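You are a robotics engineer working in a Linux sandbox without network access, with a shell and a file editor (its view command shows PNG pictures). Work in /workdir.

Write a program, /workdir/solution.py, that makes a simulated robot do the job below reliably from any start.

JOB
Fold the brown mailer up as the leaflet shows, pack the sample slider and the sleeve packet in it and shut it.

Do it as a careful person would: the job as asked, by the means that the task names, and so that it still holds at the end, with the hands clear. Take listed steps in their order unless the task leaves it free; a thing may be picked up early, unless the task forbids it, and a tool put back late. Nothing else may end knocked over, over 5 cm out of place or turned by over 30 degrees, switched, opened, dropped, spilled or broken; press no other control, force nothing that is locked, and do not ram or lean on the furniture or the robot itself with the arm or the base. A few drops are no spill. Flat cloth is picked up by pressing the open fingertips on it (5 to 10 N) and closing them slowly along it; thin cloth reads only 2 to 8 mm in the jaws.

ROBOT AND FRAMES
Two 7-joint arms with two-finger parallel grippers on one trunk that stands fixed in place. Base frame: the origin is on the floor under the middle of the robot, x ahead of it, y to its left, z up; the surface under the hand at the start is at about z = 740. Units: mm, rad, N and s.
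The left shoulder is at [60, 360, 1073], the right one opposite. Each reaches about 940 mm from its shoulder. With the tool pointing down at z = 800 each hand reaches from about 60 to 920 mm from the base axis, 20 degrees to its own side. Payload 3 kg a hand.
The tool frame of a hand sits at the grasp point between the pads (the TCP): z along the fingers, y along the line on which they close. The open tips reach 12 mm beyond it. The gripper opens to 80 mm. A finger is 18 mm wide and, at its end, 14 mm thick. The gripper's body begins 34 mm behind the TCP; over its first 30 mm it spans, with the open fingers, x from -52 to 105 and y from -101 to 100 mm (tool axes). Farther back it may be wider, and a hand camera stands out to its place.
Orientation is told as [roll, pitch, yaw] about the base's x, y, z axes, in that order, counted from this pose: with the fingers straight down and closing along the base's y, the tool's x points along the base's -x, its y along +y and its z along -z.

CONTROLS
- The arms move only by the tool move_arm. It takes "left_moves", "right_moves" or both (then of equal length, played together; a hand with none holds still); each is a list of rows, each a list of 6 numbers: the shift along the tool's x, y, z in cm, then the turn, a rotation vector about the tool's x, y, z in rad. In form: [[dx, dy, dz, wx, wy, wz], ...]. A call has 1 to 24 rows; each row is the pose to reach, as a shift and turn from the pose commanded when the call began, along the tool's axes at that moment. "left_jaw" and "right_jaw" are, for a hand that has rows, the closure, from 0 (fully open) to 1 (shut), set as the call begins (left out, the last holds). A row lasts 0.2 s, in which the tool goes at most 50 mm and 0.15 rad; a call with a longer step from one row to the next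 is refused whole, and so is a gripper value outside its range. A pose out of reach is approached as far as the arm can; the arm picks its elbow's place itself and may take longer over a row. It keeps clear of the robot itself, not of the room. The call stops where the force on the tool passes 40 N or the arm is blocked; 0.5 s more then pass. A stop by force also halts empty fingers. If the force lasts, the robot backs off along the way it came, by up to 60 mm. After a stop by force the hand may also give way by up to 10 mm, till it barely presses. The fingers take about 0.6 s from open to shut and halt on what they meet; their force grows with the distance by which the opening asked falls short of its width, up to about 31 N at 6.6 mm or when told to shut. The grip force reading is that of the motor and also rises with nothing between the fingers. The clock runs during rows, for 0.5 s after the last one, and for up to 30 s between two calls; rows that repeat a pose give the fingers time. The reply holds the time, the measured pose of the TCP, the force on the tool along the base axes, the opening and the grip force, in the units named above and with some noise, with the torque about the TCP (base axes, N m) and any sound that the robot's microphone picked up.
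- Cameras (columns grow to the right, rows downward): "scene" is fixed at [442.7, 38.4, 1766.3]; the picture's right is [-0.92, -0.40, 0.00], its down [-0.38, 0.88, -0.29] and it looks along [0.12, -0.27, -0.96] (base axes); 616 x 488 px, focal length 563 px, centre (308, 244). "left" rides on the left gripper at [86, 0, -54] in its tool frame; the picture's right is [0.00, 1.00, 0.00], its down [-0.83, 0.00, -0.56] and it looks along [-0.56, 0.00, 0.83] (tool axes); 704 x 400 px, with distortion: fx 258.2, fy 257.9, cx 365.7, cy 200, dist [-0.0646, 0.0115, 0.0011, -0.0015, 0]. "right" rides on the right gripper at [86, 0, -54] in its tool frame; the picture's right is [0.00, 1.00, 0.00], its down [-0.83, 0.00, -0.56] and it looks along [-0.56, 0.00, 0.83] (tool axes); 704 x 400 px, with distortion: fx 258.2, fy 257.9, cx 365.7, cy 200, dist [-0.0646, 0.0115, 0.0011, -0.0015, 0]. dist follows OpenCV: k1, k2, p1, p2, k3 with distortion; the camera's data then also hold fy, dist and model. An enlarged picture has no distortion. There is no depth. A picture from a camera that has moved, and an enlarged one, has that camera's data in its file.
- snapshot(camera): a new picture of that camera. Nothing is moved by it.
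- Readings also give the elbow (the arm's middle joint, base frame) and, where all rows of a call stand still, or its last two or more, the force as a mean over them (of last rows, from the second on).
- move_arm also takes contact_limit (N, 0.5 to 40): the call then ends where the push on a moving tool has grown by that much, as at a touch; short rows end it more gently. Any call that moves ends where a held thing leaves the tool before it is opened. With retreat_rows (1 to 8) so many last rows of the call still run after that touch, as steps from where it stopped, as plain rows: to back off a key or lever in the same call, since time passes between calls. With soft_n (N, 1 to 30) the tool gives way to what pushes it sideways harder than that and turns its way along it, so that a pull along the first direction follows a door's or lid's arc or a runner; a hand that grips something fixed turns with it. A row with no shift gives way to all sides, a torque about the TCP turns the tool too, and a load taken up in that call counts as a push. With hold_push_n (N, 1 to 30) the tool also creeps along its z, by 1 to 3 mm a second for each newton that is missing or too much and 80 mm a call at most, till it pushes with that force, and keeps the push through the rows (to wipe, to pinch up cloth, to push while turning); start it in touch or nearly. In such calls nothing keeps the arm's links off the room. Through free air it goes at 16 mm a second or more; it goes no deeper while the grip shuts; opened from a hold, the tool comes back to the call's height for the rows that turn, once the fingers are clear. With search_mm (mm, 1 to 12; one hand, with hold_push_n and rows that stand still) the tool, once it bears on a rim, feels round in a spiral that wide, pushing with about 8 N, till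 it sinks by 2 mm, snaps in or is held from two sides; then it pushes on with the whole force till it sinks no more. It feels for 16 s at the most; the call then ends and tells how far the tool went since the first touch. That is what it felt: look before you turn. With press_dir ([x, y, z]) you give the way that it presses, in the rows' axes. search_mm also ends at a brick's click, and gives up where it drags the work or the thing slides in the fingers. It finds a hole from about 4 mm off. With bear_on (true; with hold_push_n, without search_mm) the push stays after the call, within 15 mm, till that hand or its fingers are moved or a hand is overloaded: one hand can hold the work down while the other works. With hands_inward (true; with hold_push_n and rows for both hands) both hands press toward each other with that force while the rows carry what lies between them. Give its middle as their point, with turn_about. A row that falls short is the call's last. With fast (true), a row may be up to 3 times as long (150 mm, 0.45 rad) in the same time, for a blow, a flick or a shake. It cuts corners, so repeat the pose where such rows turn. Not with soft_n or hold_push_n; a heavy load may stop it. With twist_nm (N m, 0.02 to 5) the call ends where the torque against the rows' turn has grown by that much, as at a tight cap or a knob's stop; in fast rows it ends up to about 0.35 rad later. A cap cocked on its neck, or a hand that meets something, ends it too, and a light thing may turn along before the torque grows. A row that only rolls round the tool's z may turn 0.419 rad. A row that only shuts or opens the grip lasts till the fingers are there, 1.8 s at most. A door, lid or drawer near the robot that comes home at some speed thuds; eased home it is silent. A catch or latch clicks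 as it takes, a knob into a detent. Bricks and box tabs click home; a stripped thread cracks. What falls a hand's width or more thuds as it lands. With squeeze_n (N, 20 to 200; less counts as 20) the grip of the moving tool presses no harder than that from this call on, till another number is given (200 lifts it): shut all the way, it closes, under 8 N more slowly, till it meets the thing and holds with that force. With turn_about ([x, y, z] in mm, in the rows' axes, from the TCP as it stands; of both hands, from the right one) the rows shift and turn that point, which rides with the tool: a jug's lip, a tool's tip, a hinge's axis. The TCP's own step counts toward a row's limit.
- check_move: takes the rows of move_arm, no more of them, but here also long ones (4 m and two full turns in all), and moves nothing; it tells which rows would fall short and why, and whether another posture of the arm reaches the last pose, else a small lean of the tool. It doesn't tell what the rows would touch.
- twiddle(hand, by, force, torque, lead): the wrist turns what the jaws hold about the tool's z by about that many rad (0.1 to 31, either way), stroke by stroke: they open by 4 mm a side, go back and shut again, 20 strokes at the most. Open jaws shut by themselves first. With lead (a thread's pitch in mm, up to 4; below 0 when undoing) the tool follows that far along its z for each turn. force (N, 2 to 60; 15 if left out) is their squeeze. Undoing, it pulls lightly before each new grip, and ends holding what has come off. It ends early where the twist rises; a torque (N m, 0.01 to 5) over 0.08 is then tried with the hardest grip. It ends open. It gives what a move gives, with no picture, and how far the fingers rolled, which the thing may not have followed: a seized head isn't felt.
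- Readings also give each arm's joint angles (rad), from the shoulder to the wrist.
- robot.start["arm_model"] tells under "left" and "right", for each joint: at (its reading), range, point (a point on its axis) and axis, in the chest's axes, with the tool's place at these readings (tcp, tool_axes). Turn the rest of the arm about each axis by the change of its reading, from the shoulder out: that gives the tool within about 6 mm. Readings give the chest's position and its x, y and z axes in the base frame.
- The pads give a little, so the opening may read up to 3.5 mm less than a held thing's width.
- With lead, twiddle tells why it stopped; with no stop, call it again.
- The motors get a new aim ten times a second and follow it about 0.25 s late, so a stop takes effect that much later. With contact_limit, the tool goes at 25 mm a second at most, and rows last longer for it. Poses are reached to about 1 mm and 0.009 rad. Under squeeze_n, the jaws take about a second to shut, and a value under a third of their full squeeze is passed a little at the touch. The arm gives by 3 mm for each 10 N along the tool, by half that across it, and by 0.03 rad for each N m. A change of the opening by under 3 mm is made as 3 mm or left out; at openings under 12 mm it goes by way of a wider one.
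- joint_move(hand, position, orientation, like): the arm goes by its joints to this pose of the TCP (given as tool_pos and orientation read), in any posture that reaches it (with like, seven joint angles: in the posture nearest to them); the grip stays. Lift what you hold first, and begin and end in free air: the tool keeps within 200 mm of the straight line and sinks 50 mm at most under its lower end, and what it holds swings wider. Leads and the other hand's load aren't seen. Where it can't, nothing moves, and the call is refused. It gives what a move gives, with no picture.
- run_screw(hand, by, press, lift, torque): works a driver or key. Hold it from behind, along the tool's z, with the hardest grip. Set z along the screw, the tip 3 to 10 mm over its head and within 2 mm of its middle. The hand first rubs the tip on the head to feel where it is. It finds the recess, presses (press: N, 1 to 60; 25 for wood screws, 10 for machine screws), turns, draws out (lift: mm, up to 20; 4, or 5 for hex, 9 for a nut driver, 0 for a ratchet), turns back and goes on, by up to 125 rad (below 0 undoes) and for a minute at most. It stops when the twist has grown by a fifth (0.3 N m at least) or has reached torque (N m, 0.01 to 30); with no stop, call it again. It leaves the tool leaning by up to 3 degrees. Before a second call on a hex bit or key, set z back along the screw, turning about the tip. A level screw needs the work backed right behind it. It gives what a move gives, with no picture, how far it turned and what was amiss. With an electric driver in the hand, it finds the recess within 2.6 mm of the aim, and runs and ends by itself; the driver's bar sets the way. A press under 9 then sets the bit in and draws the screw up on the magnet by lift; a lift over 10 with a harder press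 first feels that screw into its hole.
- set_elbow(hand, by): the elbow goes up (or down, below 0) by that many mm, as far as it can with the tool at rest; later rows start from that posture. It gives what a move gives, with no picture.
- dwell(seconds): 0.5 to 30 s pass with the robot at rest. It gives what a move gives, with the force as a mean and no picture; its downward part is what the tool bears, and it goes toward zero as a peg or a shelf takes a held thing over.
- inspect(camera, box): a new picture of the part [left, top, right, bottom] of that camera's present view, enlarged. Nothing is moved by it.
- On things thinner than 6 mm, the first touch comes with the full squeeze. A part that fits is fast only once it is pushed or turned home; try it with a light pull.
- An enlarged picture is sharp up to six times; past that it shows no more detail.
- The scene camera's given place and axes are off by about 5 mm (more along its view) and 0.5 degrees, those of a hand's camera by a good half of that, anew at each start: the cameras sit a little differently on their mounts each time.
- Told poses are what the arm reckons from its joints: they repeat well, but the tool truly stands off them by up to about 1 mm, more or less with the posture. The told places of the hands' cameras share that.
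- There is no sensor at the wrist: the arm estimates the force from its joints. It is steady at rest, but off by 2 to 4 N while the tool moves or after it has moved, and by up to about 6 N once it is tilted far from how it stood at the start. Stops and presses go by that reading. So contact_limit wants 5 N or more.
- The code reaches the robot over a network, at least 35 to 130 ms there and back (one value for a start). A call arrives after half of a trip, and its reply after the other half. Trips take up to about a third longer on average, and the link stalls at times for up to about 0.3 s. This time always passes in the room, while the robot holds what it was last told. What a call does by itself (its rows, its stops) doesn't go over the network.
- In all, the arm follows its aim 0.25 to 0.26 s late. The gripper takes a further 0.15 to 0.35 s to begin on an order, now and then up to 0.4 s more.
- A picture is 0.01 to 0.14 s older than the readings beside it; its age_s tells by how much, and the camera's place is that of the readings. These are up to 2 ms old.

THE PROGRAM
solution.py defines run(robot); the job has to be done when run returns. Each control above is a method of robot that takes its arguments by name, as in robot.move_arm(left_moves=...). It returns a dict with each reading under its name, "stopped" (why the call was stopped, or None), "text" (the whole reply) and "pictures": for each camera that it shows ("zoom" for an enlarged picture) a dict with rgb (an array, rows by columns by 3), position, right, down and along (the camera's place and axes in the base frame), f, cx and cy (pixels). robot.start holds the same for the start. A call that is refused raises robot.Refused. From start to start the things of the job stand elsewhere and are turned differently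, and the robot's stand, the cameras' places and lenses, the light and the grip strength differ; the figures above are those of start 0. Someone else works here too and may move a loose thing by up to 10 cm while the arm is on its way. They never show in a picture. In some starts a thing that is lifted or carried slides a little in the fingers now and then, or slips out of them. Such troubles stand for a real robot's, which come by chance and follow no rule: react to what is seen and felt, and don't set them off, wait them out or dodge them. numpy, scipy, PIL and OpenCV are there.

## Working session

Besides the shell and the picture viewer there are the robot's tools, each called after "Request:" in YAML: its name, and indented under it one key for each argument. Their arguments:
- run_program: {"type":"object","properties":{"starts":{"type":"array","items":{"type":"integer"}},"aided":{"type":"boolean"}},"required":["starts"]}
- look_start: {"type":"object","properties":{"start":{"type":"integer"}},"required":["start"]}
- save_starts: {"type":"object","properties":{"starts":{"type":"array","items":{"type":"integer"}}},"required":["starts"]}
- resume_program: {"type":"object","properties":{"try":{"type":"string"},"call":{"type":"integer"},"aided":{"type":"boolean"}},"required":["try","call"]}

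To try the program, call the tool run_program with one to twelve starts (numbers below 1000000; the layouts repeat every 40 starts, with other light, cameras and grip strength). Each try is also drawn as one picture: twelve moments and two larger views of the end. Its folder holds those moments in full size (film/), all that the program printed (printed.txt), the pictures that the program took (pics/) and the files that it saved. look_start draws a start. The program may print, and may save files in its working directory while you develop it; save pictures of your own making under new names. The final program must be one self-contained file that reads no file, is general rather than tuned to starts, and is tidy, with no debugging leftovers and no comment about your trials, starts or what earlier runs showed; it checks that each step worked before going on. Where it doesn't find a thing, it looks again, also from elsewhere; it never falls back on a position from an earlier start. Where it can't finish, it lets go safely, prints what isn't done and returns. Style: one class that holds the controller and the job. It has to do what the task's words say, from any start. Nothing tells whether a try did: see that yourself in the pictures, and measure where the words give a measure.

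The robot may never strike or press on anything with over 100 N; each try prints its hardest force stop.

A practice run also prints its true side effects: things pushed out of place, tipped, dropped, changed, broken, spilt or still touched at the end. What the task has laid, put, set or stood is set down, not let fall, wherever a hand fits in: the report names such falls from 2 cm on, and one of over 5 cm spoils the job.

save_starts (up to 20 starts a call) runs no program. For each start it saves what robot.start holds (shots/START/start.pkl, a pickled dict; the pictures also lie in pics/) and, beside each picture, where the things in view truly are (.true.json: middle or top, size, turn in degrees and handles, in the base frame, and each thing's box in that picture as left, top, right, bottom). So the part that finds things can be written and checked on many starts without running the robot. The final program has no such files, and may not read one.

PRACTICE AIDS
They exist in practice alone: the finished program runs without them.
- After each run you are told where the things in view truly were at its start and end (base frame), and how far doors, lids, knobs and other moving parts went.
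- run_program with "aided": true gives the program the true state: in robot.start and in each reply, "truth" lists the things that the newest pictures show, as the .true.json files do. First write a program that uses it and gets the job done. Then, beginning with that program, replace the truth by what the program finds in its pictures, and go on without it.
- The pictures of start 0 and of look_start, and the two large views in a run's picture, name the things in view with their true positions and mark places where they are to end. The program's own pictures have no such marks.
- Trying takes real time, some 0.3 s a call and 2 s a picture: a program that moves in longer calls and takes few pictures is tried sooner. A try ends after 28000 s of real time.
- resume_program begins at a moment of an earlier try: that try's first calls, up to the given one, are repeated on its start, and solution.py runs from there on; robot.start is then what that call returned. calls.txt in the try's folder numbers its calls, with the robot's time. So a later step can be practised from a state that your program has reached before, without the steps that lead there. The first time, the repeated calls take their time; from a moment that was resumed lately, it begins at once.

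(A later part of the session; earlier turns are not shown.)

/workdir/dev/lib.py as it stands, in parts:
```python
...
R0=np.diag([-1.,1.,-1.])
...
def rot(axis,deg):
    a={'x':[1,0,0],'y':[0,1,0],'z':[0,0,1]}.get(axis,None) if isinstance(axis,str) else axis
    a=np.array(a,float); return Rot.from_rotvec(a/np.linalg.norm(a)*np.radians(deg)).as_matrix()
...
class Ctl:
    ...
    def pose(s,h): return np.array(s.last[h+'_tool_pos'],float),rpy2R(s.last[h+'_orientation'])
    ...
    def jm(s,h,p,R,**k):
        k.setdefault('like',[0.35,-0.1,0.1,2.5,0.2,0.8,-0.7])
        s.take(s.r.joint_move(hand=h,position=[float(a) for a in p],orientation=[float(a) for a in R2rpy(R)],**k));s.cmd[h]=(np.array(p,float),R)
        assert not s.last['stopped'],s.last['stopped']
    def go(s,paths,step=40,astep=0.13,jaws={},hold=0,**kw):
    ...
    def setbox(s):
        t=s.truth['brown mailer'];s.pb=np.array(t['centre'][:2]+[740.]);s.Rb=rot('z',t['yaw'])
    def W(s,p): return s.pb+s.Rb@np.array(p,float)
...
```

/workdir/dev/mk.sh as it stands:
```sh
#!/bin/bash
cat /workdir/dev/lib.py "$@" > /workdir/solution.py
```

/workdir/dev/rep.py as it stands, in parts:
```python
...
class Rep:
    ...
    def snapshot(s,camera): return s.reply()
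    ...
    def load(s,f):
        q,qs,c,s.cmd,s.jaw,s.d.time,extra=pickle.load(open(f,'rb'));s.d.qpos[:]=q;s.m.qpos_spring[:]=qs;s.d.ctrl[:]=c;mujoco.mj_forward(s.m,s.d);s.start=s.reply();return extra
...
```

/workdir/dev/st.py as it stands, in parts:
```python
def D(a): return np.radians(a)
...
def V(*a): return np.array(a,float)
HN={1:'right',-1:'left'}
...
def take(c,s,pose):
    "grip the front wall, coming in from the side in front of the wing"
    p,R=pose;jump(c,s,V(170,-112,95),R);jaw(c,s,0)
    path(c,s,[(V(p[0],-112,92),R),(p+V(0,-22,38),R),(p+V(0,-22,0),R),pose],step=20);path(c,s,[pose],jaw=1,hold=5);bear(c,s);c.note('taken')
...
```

```bash
cd /workdir; python - <<'EOF'
import cv2,numpy as np
ims=[cv2.resize(cv2.imread(f'shots/{i}/pics/000_scene.png'),(246,195),interpolation=cv2.INTER_AREA) for i in range(40)]
for i,m in enumerate(ims): cv2.putText(m,str(i),(3,16),0,.6,(0,255,255),2)
cv2.imwrite('/tmp/m.png',np.vstack([np.hstack(ims[r*8:r*8+8]) for r in range(5)]))
EOF
cat dev/rect.py; ls -la --time-style=full-iso runs | tail -15
```

```text
exec(open('/workdir/dev/lib.py').read())
def rectify(pic,pb,yaw,x0,x1,y0,y1,s=4,z=743):
    X,Y=np.meshgrid(np.arange(x0,x1,1/s),np.arange(y1,y0,-1/s))
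    P=np.stack([X.ravel(),Y.ravel(),0*X.ravel()],1)@rot('z',yaw).T+[pb[0],pb[1],z]
    uv=project(pic,P).astype(np.float32).reshape(*X.shape,2)
    im=cv2.remap(pic['rgb'],uv[...,0],uv[...,1],cv2.INTER_CUBIC)
    return im
def grid(im,x0,x1,y0,y1,s=4):
    im=im.copy();g=im.copy()
    for x in range(x0,x1,10):
        cv2.line(g,(int((x-x0)*s),0),(int((x-x0)*s),im.shape[0]),(255,0,0) if x%50==0 else (0,0,255),1)
    for y in range(y0,y1,10):
        cv2.line(g,(0,int((y1-y)*s)),(im.shape[1],int((y1-y)*s)),(255,0,0) if y%50==0 else (0,0,255),1)
    im=cv2.addWeighted(im,.75,g,.25,0)
    for x in range(x0,x1,10):
        if x%50==0: cv2.putText(im,str(x),(int((x-x0)*s),15),0,.5,(255,255,0))
    for y in range(y0,y1,10):
        if y%50==0: cv2.putText(im,str(y),(0,int((y1-y)*s)),0,.5,(255,255,0))
    return im
if __name__=='__main__':
    p=loadpic('runs/005_start3/pics/004_zoom.png');Image.fromarray(grid(rectify(p,[489,-90],-85,-240,240,-130,160),-240,240,-130,160)).save('/tmp/a.png')
    p=loadpic('runs/004_start2/pics/019_right.png');Image.fromarray(grid(rectify(p,[555,36],-158,-240,240,-130,300),-240,240,-130,300)).save('/tmp/b.png')
drwxr-xr-x  4 agent agent 4096 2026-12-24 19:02:32.896310884 +0000 037_start6
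drwxr-xr-x  3 agent agent 4096 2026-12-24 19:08:46.452294108 +0000 038_start6
drwxr-xr-x  3 agent agent 4096 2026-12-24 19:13:11.332282213 +0000 039_start6
drwxr-xr-x  3 agent agent 4096 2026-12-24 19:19:05.112266325 +0000 040_start6
drwxr-xr-x  4 agent agent 4096 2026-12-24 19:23:59.036253125 +0000 041_start6
drwxr-xr-x  3 agent agent 4096 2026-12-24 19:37:11.604217532 +0000 042_start6
drwxr-xr-x  3 agent agent 4096 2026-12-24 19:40:14.288209328 +0000 043_start6
drwxr-xr-x  3 agent agent 4096 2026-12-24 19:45:34.836194932 +0000 044_start6
drwxr-xr-x  4 agent agent 4096 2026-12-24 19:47:12.008190569 +0000 045_start6
drwxr-xr-x  3 agent agent 4096 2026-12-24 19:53:15.124174261 +0000 046_start6
drwxr-xr-x  3 agent agent 4096 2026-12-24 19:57:04.524163959 +0000 047_start6
drwxr-xr-x  3 agent agent 4096 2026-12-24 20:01:14.300152742 +0000 048_start6
drwxr-xr-x  4 agent agent 4096 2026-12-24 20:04:57.728142708 +0000 049_start6
drwxr-xr-x  3 agent agent 4096 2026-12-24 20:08:35.664132921 +0000 050_start6
drwxr-xr-x  3 agent agent 4096 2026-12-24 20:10:11.772128605 +0000 051_start6
```

View /tmp/m.png

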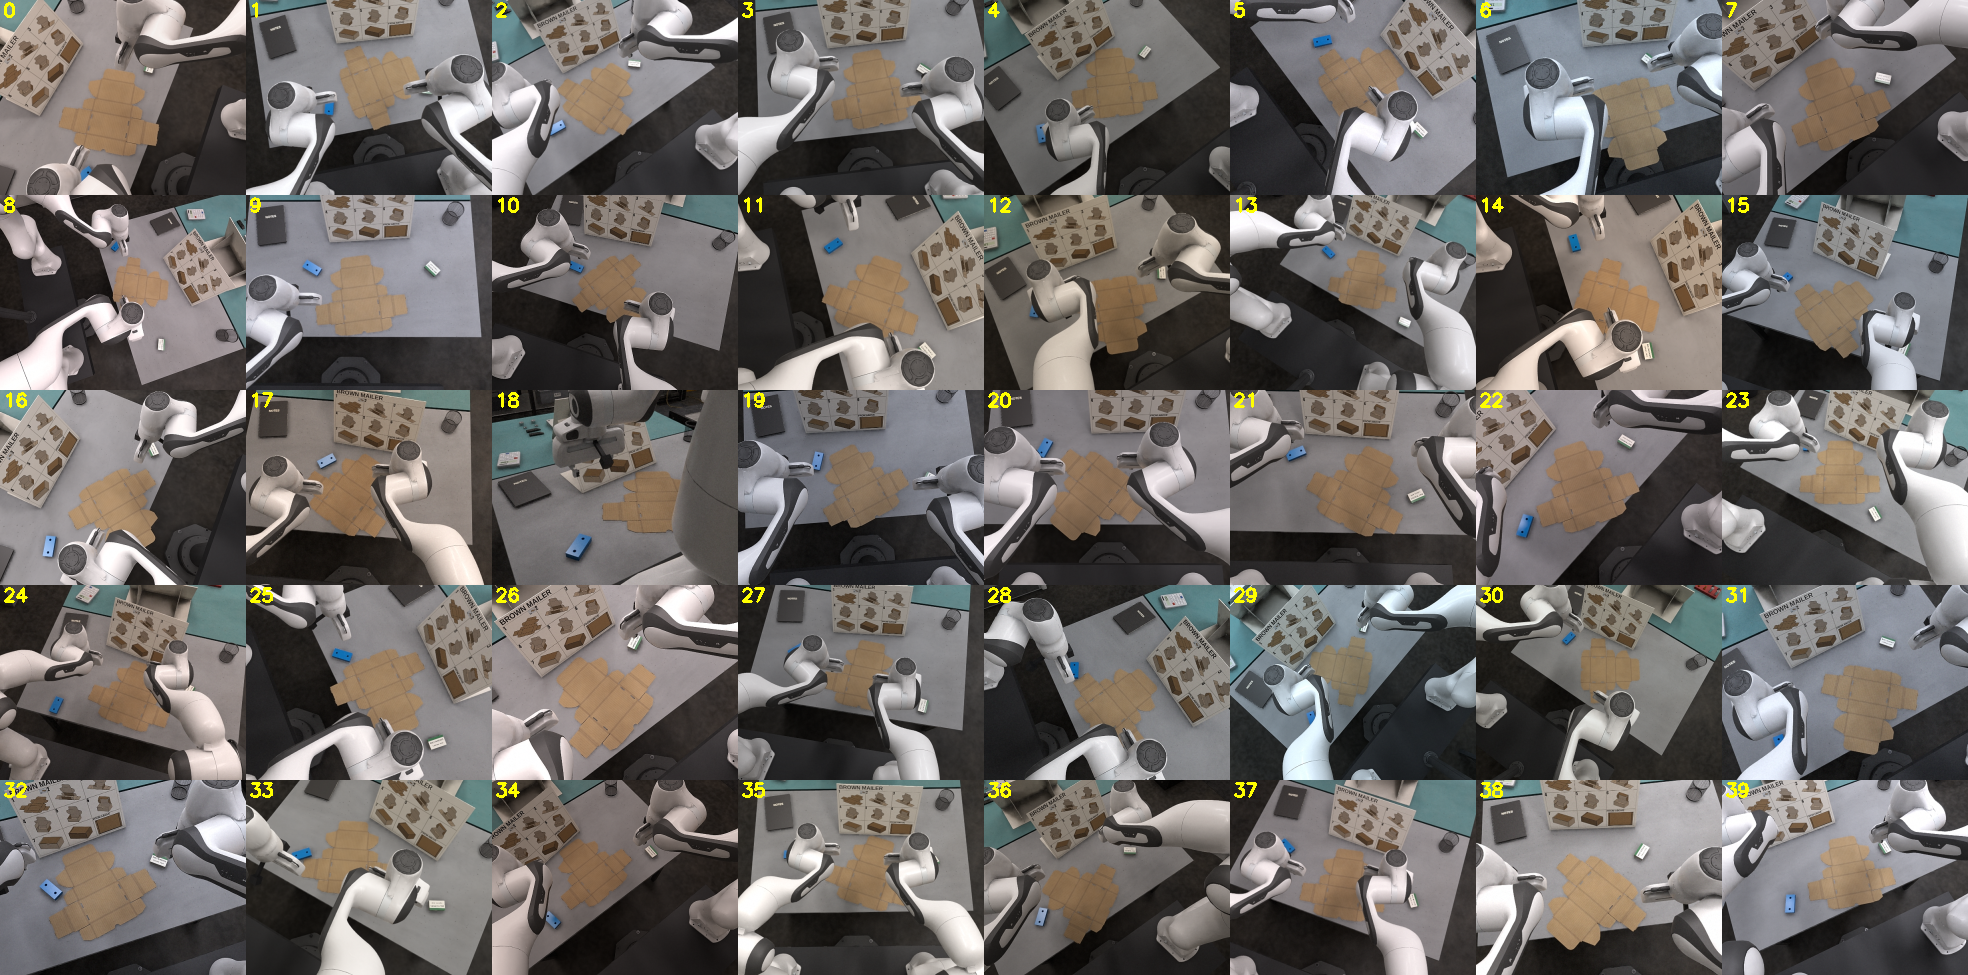

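```bash
cd /workdir; ls runs/004_start2/pics runs/005_start3/pics | head -80 | tr '\n' ' '; for f in $(ls runs/00[345]*/pics/*zoom.json | head -4); do cat $f; python -c "
from PIL import Image;print(Image.open('${f%.json}.png').size)"; done; cat runs/004_start2/pics/019_right.json; sed -n 1,75p dev/rep.py
```

```text
runs/004_start2/pics: 000_left.json 000_left.png 000_right.json 000_right.png 000_scene.json 000_scene.png 003_right.json 003_right.png 004_zoom.json 004_zoom.png 005_zoom.json 005_zoom.png 006_zoom.json 006_zoom.png 007_zoom.json 007_zoom.png 008_zoom.json 008_zoom.png 010_zoom.json 010_zoom.png 011_zoom.json 011_zoom.png 012_zoom.json 012_zoom.png 013_zoom.json 013_zoom.png 015_right.json 015_right.png 016_zoom.json 016_zoom.png 019_right.json 019_right.png 020_zoom.json 020_zoom.png 021_zoom.json 021_zoom.png  runs/005_start3/pics: 000_left.json 000_left.png 000_right.json 000_right.png 000_scene.json 000_scene.png 003_right.json 003_right.png 004_zoom.json 004_zoom.png 007_right.json 007_right.png 008_zoom.json 008_zoom.png 010_right.json 010_right.png 011_zoom.json 011_zoom.png {"position": [243.9, 107.5, 1683.9], "right": [-0.5709, -0.821, 0.0], "down": [-0.7711, 0.5362, -0.3434], "along": [0.282, -0.1961, -0.9392], "f": 1373.9, "cx": 637.4, "cy": 652.7, "age_s": 0.024}(616, 488)
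{"position": [243.9, 107.5, 1683.9], "right": [-0.5709, -0.821, 0.0], "down": [-0.7711, 0.5362, -0.3434], "along": [0.282, -0.1961, -0.9392], "f": 916.0, "cx": 324.3, "cy": 191.1, "age_s": 0.037}(616, 488)
{"position": [580.5, -20.0, 1071.8], "right": [0.0028, 1.0, -0.0017], "down": [0.585, -0.0002, 0.8111], "along": [0.8111, -0.0033, -0.585], "f": 350.0, "cx": 359.4, "cy": 213.6, "age_s": 0.047}(704, 397)
{"position": [580.5, -20.0, 1071.8], "right": [0.0029, 1.0, -0.0017], "down": [0.585, -0.0002, 0.8111], "along": [0.811, -0.0034, -0.585], "f": 706.3, "cx": 481.2, "cy": 396.7, "age_s": 0.046}(704, 397)
{"position": [493.3, 37.6, 977.7], "right": [-0.0037, 1.0, 0.0001], "down": [0.957, 0.0035, 0.2901], "along": [0.2901, 0.0011, -0.957], "f": 258.2, "cx": 365.7, "cy": 200.0, "fy": 257.9, "dist": [-0.0646, 0.0115, 0.0011, -0.0015, 0], "model": "radial", "age_s": 0.025}"Rough local replica: card blank + two free hands, same calls as the robot (aided), for designing motions."
import numpy as np, mujoco, pickle, copy
from scipy.spatial.transform import Rotation as Rot
from scipy.spatial import ConvexHull
from PIL import Image, ImageDraw
R0=np.diag([-1.,1.,-1.])
def rect(x0,x1,y0,y1): return [(x0,y0),(x1,y0),(x1,y1),(x0,y1)]
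P={} # name: parent, hinge point, axis, length, outline
P['floor']=(None,None,None,0,rect(-93.3,93.3,-54,54))
P['front wall']=('floor',(0,-54),(-1,0,0),180,rect(-90,90,-116.3,-54))
P['back wall']=('floor',(0,54),(1,0,0),180,rect(-90,90,54,117))
P['lid']=('back wall',(0,117),(1,0,0),164,rect(-82,82,117,221.5))
P['tuck flap']=('lid',(0,221.5),(1,0,0),156,[(-78,221.5),(78,221.5),(78,260),(73,273),(60,278),(-60,278),(-73,273),(-78,260)])
for n,s in (('right',1),('left',-1)):
    m=lambda L,t=1:[(s*x,t*y) for x,y in L]
    ear=[(90,57.2),(139.6,57.2),(139.6,100),(115,113.5),(90,115)]
    P[n+' front ear']=('front wall',(s*90,0),(0,-s,0),58,m(ear,-1))
    P[n+' back ear']=('back wall',(s*90,0),(0,-s,0),58,m(ear))
    P[n+' outer wall']=('floor',(s*93.3,0),(0,-s,0),108,m(rect(93.3,156.3,-55.5,55.5)))
    P[n+' wall top']=(n+' outer wall',(s*156.3,0),(0,-s,0),103,m(rect(156.3,163.1,-51.3,51.3)))
    P[n+' inner wall']=(n+' wall top',(s*163.1,0),(0,-s,0),103,m(rect(163.1,224,-50.5,50.5)))
    P[n+' lid wing']=('lid',(s*82,0),(0,-s,0),96,m([(82,119),(100,124),(115,138),(136.5,163),(136.5,195),(120,208),(82,215)]))
def box(x0,x1,y0,y1,z0,z1): return [(x,y,z) for x in(x0,x1) for y in(y0,y1) for z in(z0,z1)]
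def ring(r,z): return [(r*np.cos(a),r*np.sin(a),z) for a in np.linspace(0,6.283,12,endpoint=False)]
HAND={'palm':box(-20,20,-98,98,-34,-35)+box(-27,27,-101,101,-55,-56)+box(-31,31,-101,101,-92,-100),
 'block':box(-52,-25,-15,15,-80,-43),'cam':box(79,105,-16,16,-80,-52),'mount':box(25,80,-12,12,-95,-75),
 'handle':box(-32,32,-88,-30,-150,-105),'plug':box(-22,25,30,85,-130,-100),
 'wrist':ring(45,-100)+ring(50,-150)+ring(50,-290)}
def finger(s): return {'tip':box(-8.5,8.5,0,s*12,-5.5,12),'shank':box(-9,9,s*1.5,s*13,-5.6,-5.5)+box(-10.5,10.5,s*1.5,s*24,-34,-24)}
K=0.15/61*57.3/180  # N m / rad / mm
class Refused(Exception): pass
class Rep:
    Refused=Refused
    def __init__(s,pos=(520,0),yaw=-90,mu=0.6,pad=1.0,card=0.5,k=K,items=(),edge=444):
        s.V={};A=[]
        def mesh(n,v):
            v=np.array(v,float)/1000;s.V[n]=v;A.append(f'<mesh name="{n}" vertex="{" ".join("%.5f"%x for x in v.ravel())}"/>')
        def shape(n):
            v=s.V[n];lo,hi=v.min(0),v.max(0)
            if len(v)==8 and np.all(np.isclose(v,lo)|np.isclose(v,hi)): return 'type="box" pos="%f %f %f" size="%f %f %f"'%(*(lo+hi)/2,*(hi-lo)/2)
            return f'type="mesh" mesh="{n}"'
        def body(n):
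            par,h,ax,L,o=P[n];mesh(n,[(x,y,z) for x,y in o for z in(-1.5,1.5)])
            j='<freejoint name="floor"/>' if par is None else f'<joint name="{n}" pos="{h[0]/1e3} {h[1]/1e3} 0" axis="{ax[0]} {ax[1]} {ax[2]}" range="-12 178" stiffness="{k*L}" frictionloss="{k*L*0.138}" damping="{k*L*0.03}" armature="2e-5" solreffriction="0.004 1" solimpfriction="0.999 0.9999 0.001" solreflimit="0.004 1"/>'
            at=f'pos="{pos[0]/1e3} {pos[1]/1e3} 0.7415" euler="0 0 {yaw}"' if par is None else ''
            return f'<body name="{n}" {at}>{j}<geom name="{n}" {shape(n)} density="150" friction="{card} 0 0"/>'+''.join(body(c) for c in P if P[c][0]==n)+'</body>'
        W=body('floor');E=AC=''
        for h in('left','right'):
            g=''
            for n,v in HAND.items(): mesh(h+' '+n,v);g+=f'<geom name="{h} {n}" type="mesh" mesh="{h} {n}" friction="0.5 0 0" mass="0"/>'
            for f,sg in(('a',1),('b',-1)):
                g+=f'<body gravcomp="1"><joint name="{h}{f}" type="slide" axis="0 {sg} 0" range="0 0.04" damping="60" armature="0.5"/>'
                for n,v in finger(sg).items(): mesh(f'{h} {n}{f}',v);g+=f'<geom name="{h} {n}{f}" {shape(f"{h} {n}{f}")} friction="{pad if n=="tip" else 0.6} 0 0" mass="0.02"/>'
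                g+='</body>'
            W+=f'<body name="{h}" gravcomp="1"><inertial pos="0 0 0" mass="2" diaginertia="0.02 0.02 0.02"/>'+''.join(f'<joint name="{h}{i}" type="slide" axis="{a}" stiffness="2800" damping="200"/>' for i,a in enumerate(('1 0 0','0 1 0','0 0 1')))+f'<joint name="{h}r" type="ball" stiffness="33" damping="2"/>{g}</body>'
            E+=f'<joint joint1="{h}a" joint2="{h}b" solref="0.004 1"/>';AC+=f'<position name="{h}" joint="{h}a" kp="18800" forcerange="-62 62"/>'
        for n,size,p,yw in items:
            mesh(n,box(*[v for a in size for v in(-a/2,a/2)]));W+=f'<body name="{n}" pos="{p[0]/1e3} {p[1]/1e3} {.74+size[2]/2e3}" euler="0 0 {yw}"><freejoint/><geom name="{n}" type="mesh" mesh="{n}" mass="0.04" friction="0.5 0 0"/></body>'
        s.items=[i[0] for i in items]
        s.xml=f'<mujoco><option timestep="0.002" integrator="implicitfast" cone="elliptic" impratio="10" noslip_iterations="3"><flag multiccd="enable"/></option><default><geom solref="0.006 1" solimp="0.995 0.9995 0.001"/></default><asset>{"".join(A)}</asset><worldbody><geom name="table" type="box" size=".5 .7 .02" pos="{edge/1e3+.5} 0 0.72" friction="{mu} 0 0"/>{W}</worldbody><equality>{E}</equality><actuator>{AC}</actuator></mujoco>'
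        s.m=mujoco.MjModel.from_xml_string(s.xml);s.d=mujoco.MjData(s.m)
        s.names=[n for n in P if n!='floor'];s.qa=np.array([s.m.joint(n).qposadr[0] for n in s.names])
        s.cmd={};s.jaw={};s.log={};s.film=[];s.verbose=True;s.latched={}
        for h,y in(('left',500),('right',-500)):
            s.aim(h,np.array([400,y,1100.]),R0);a=s.m.joint(h+'0').qposadr[0];s.d.qpos[a:a+7]=s.m.qpos_spring[a:a+7]
            s.d.qpos[a+7:a+9]=0.04;s.jaw[h]=0.04;s.d.actuator(h).ctrl=0.04
        s.run(0.1);s.start=s.reply()
    def aim(s,h,p,R):
        a=s.m.joint(h+'0').qposadr[0];s.m.qpos_spring[a:a+3]=p/1e3;q=Rot.from_matrix(R).as_quat();s.m.qpos_spring[a+3:a+7]=[q[3],*q[:3]];s.cmd[h]=(p,R)
    def run(s,T):
        m,d=s.m,s.d;f=np.zeros(6)
        for i in range(int(round(T/0.02))):
            for h in s.jaw: c=d.actuator(h).ctrl;c[0]+=np.clip(s.jaw[h]-c[0],-.0014,.0014)
            mujoco.mj_step(m,d,10)
            q=np.degrees(d.qpos[s.qa]);q0=np.degrees(m.qpos_spring[s.qa])
```

```bash
cd /workdir; python - <<'EOF'
import json,glob,pickle,numpy as np
names=set()
for i in range(40):
    T={}
    for f in glob.glob(f'shots/{i}/pics/*.true.json'):
        for t in json.load(open(f))['things']: T[t['name']]=t
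    s=pickle.load(open(f'shots/{i}/start.pkl','rb'))
    names|=set(T)
    print(i,*[(T[k]['centre'][:2],T[k]['yaw']) for k in('brown mailer','sample slider','sleeve packet')],np.round(s['left_tool_pos']),np.round(s['right_tool_pos']),np.round(s['pictures']['scene']['position']))
print(names)
EOF
```

```text
0 ([585.0, -96.0], -168.0) ([597.0, 146.0], -123.0) ([521.0, -442.0], -85.0) [ 581.  136. 1005.] [ 580. -332. 1051.] [ 443.   38. 1766.]
1 ([559.0, 3.0], -170.0) ([496.0, 214.0], -14.0) ([485.0, -307.0], 72.0) [501. 226. 997.] [ 471. -214. 1055.] [ 414.   14. 1762.]
2 ([555.0, 36.0], -158.0) ([558.0, 264.0], -95.0) ([632.0, -302.0], -132.0) [606. 245. 992.] [ 546. -224. 1063.] [ 244.  108. 1684.]
3 ([489.0, -90.0], -85.0) ([486.0, 279.0], 120.0) ([628.0, -354.0], -131.0) [602. 160. 995.] [ 473. -247. 1014.] [ 346.    3. 1774.]
4 ([638.0, -115.0], -117.0) ([673.0, 302.0], 160.0) ([749.0, -396.0], -71.0) [556. 152. 981.] [ 327. -684.  974.] [ 353.  127. 1875.]
5 ([499.0, 80.0], -94.0) ([541.0, 364.0], -24.0) ([634.0, -273.0], 96.0) [ 619.  320. 1024.] [ 514. -109.  996.] [ 388.  -79. 1747.]
6 ([496.0, 14.0], 90.0) ([631.0, 370.0], -123.0) ([674.0, -159.0], -146.0) [ 556.  244. 1064.] [ 571. -148. 1025.] [ 406.  170. 1786.]
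7 ([405.0, 11.0], -106.0) ([623.0, 380.0], -40.0) ([427.0, -248.0], 38.0) [ 532.  280. 1026.] [ 657. -187.  977.] [ 315.   60. 1797.]
8 ([580.0, 9.0], -116.0) ([577.0, 348.0], 35.0) ([644.0, -448.0], -115.0) [569. 205. 972.] [ 471. -250. 1056.] [ 425. -299. 1808.]
9 ([523.0, -105.0], -82.0) ([735.0, 148.0], -121.0) ([730.0, -462.0], 44.0) [ 522.  123. 1031.] [ 303. -702. 1004.] [ 410. -154. 1880.]
10 ([578.0, -39.0], 147.0) ([610.0, 168.0], -96.0) ([494.0, -410.0], 8.0) [594. 132. 994.] [ 435. -274.  980.] [ 326. -174. 1786.]
11 ([532.0, -90.0], -38.0) ([454.0, 284.0], -158.0) ([708.0, -349.0], 111.0) [ 519.  191. 1078.] [ 522. -371. 1009.] [ 417. -342. 1752.]
12 ([583.0, 60.0], 70.0) ([728.0, 445.0], 144.0) ([585.0, -235.0], -30.0) [631. 290. 984.] [ 542. -104. 1039.] [ 330.  237. 1780.]
13 ([470.0, -22.0], -70.0) ([583.0, 310.0], -105.0) ([414.0, -359.0], 96.0) [588. 267. 998.] [ 605. -266. 1031.] [ 216. -102. 1802.]
14 ([481.0, -49.0], -125.0) ([452.0, 288.0], 88.0) ([609.0, -337.0], -100.0) [533. 216. 991.] [ 468. -255. 1000.] [ 401. -259. 1770.]
15 ([573.0, -17.0], -125.0) ([719.0, 275.0], 156.0) ([538.0, -444.0], 171.0) [ 547.  211. 1030.] [ 540. -342.  987.] [ 137. -261. 2071.]
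16 ([677.0, 22.0], 56.0) ([838.0, 354.0], -69.0) ([606.0, -300.0], -42.0) [624. 306. 976.] [ 616. -185.  978.] [ 527.  252. 1794.]
17 ([541.0, 48.0], -121.0) ([752.0, 159.0], 124.0) ([688.0, -312.0], 154.0) [ 513.  192. 1044.] [ 590. -186. 1055.] [ 273.  -96. 2050.]
18 ([529.0, 9.0], -117.0) ([506.0, 357.0], 129.0) ([514.0, -287.0], 17.0) [541. 286. 995.] [ 614. -291. 1055.] [ -63.  548. 1374.]
19 ([501.0, -9.0], -67.0) ([704.0, 226.0], -17.0) ([563.0, -329.0], -31.0) [ 584.  274. 1049.] [ 506. -260. 1048.] [ 438.   20. 1776.]
20 ([526.0, 55.0], 51.0) ([704.0, 323.0], 154.0) ([491.0, -214.0], 68.0) [ 506.  256. 1044.] [ 540. -113. 1003.] [ 317.   26. 1778.]
21 ([429.0, -72.0], -116.0) ([658.0, 209.0], 116.0) ([459.0, -354.0], 114.0) [608. 206. 998.] [ 523. -349. 1060.] [ 227.  -71. 1758.]
22 ([472.0, -113.0], -117.0) ([589.0, 154.0], 118.0) ([526.0, -429.0], 9.0) [675. 166. 998.] [ 534. -333. 1080.] [ 274.   28. 1732.]
23 ([472.0, 43.0], -62.0) ([603.0, 332.0], -159.0) ([409.0, -205.0], -125.0) [480. 244. 987.] [ 600. -185. 1049.] [ 190. -133. 1713.]
24 ([459.0, -36.0], -96.0) ([354.0, 345.0], 176.0) ([625.0, -344.0], 163.0) [534. 217. 981.] [ 533. -195. 1016.] [ -28. -137. 2133.]
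25 ([623.0, -51.0], 177.0) ([519.0, 128.0], -45.0) ([710.0, -425.0], -9.0) [535. 144. 983.] [ 500. -374.  993.] [ 419. -354. 1764.]
26 ([494.0, -28.0], -77.0) ([571.0, 285.0], 44.0) ([681.0, -280.0], 118.0) [ 506.  244. 1070.] [ 596. -230. 1056.] [ 336.   78. 1720.]
27 ([490.0, -129.0], -93.0) ([643.0, 282.0], -47.0) ([437.0, -466.0], 171.0) [ 481.   62. 1010.] [ 434. -273. 1045.] [ 119. -164. 2179.]
28 ([520.0, -102.0], -78.0) ([462.0, 168.0], 64.0) ([481.0, -377.0], -139.0) [ 408.   48. 1065.] [ 496. -362.  972.] [ 391. -347. 1734.]
29 ([541.0, -106.0], -61.0) ([526.0, 282.0], 151.0) ([671.0, -377.0], -68.0) [644. 153. 976.] [ 605. -326. 1021.] [ 391.   64. 1774.]
30 ([625.0, -62.0], -146.0) ([696.0, 232.0], 172.0) ([465.0, -323.0], 146.0) [ 666.  156. 1042.] [ 444. -266. 1063.] [ 390. -223. 1785.]
31 ([534.0, -55.0], 52.0) ([502.0, 412.0], -6.0) ([712.0, -256.0], -139.0) [618. 328. 980.] [ 545. -268. 1067.] [ 364.  167. 1788.]
32 ([473.0, -6.0], -79.0) ([587.0, 191.0], -146.0) ([578.0, -285.0], -130.0) [589. 258. 977.] [ 462. -277. 1038.] [ 189.    2. 1645.]
33 ([580.0, -64.0], -65.0) ([539.0, 181.0], -41.0) ([627.0, -508.0], 118.0) [ 406.   58. 1070.] [ 516. -322. 1016.] [ 304. -346. 1785.]
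34 ([567.0, -36.0], -87.0) ([520.0, 292.0], -168.0) ([500.0, -381.0], 179.0) [ 620.  240. 1020.] [ 464. -284. 1074.] [ 213.   99. 1776.]
35 ([487.0, -76.0], -109.0) ([660.0, 336.0], 87.0) ([604.0, -437.0], 118.0) [586. 146. 980.] [ 520. -242. 1041.] [ 206.  -50. 2169.]
36 ([421.0, -101.0], -59.0) ([490.0, 164.0], 137.0) ([549.0, -454.0], 54.0) [ 535.  117. 1020.] [ 549. -355.  997.] [ 163.  -27. 1731.]
37 ([578.0, 25.0], -78.0) ([745.0, 424.0], -116.0) ([687.0, -331.0], -147.0) [ 543.  267. 1043.] [ 630. -162. 1047.] [ 265. -137. 2133.]
38 ([619.0, 68.0], 43.0) ([653.0, 378.0], 166.0) ([777.0, -148.0], -39.0) [ 574.  330. 1039.] [ 498. -136. 1058.] [ 391.   90. 1710.]
39 ([407.0, -61.0], -103.0) ([437.0, 263.0], 157.0) ([516.0, -312.0], 2.0) [ 635.  253. 1022.] [ 453. -252. 1007.] [ 143.   86. 1709.]
{'sleeve packet', 'brown mailer front wall', 'brown mailer left wall top', 'sample slider', 'notebook', 'brown mailer right outer wall', 'brown mailer tuck flap', 'brown mailer back wall', 'brown mailer', 'leaflet', 'brown mailer left outer wall', 'brown mailer right wall top', 'brown mailer left back ear', 'brown mailer right front ear', 'brown mailer right lid wing', 'brown mailer right back ear', 'brown mailer right inner wall', 'brown mailer left lid wing', 'brown mailer inside', 'brown mailer left inner wall', 'brown mailer lid', 'brown mailer left front ear'}
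```

```bash
cd /workdir/dev; cat > e19.py <<'EOF'
def run(robot):
    import pickle
    c=Ctl(robot);c.setbox();out=[]
    def snap(h,tag):
        r=c.take(robot.snapshot(camera=h));out.append(dict(tag=tag,hand=h,pic=r['pictures'][h],pose=c.pose(h),truth=r['truth']))
    for h,y in(('left',220),('right',-220)): c.jm(h,V(420,y,1240),rot('y',6)@R0,like=[0,-.4,0,2.1,0,.7,0])
    for h in('left','right'): snap(h,'survey');print(c.last[h+'_joint angles'])
    c.setbox();mid=c.W([0,60,0])
    for h,s,name in(('left',-1,'sample slider'),('right',1,'sleeve packet')):
        o=HN[-s];c.go({o:[(V(400,s*400,1150),R0)]})
        for az,H,pitch in((0,380,8),(70*s,330,0),(-50*s,300,15)):
            R=rot('z',az)@rot('y',pitch)@R0;cam=mid+V(0,0,H)-rot('z',az)@V(H*np.tan(D(20-pitch)),0,0)
            c.go({h:[(cam-R@V(86,0,-54),R)]},fast=True,step=100,astep=.3,hold=1);snap(h,'blank')
        t=c.truth[name];R=rot('z',(t['yaw']+90)%180-90)@R0;p=V(*t['centre'][:2],860)
        c.go({h:[(p+V(0,0,80),R),(p,R)]});snap(h,'item');print(c.last[h+'_joint angles'],c.pose(h)[0]-p)
    pickle.dump(out,open('views.pkl','wb'))
EOF
./mk.sh st.py e19.py
```

```text
(no output)
```

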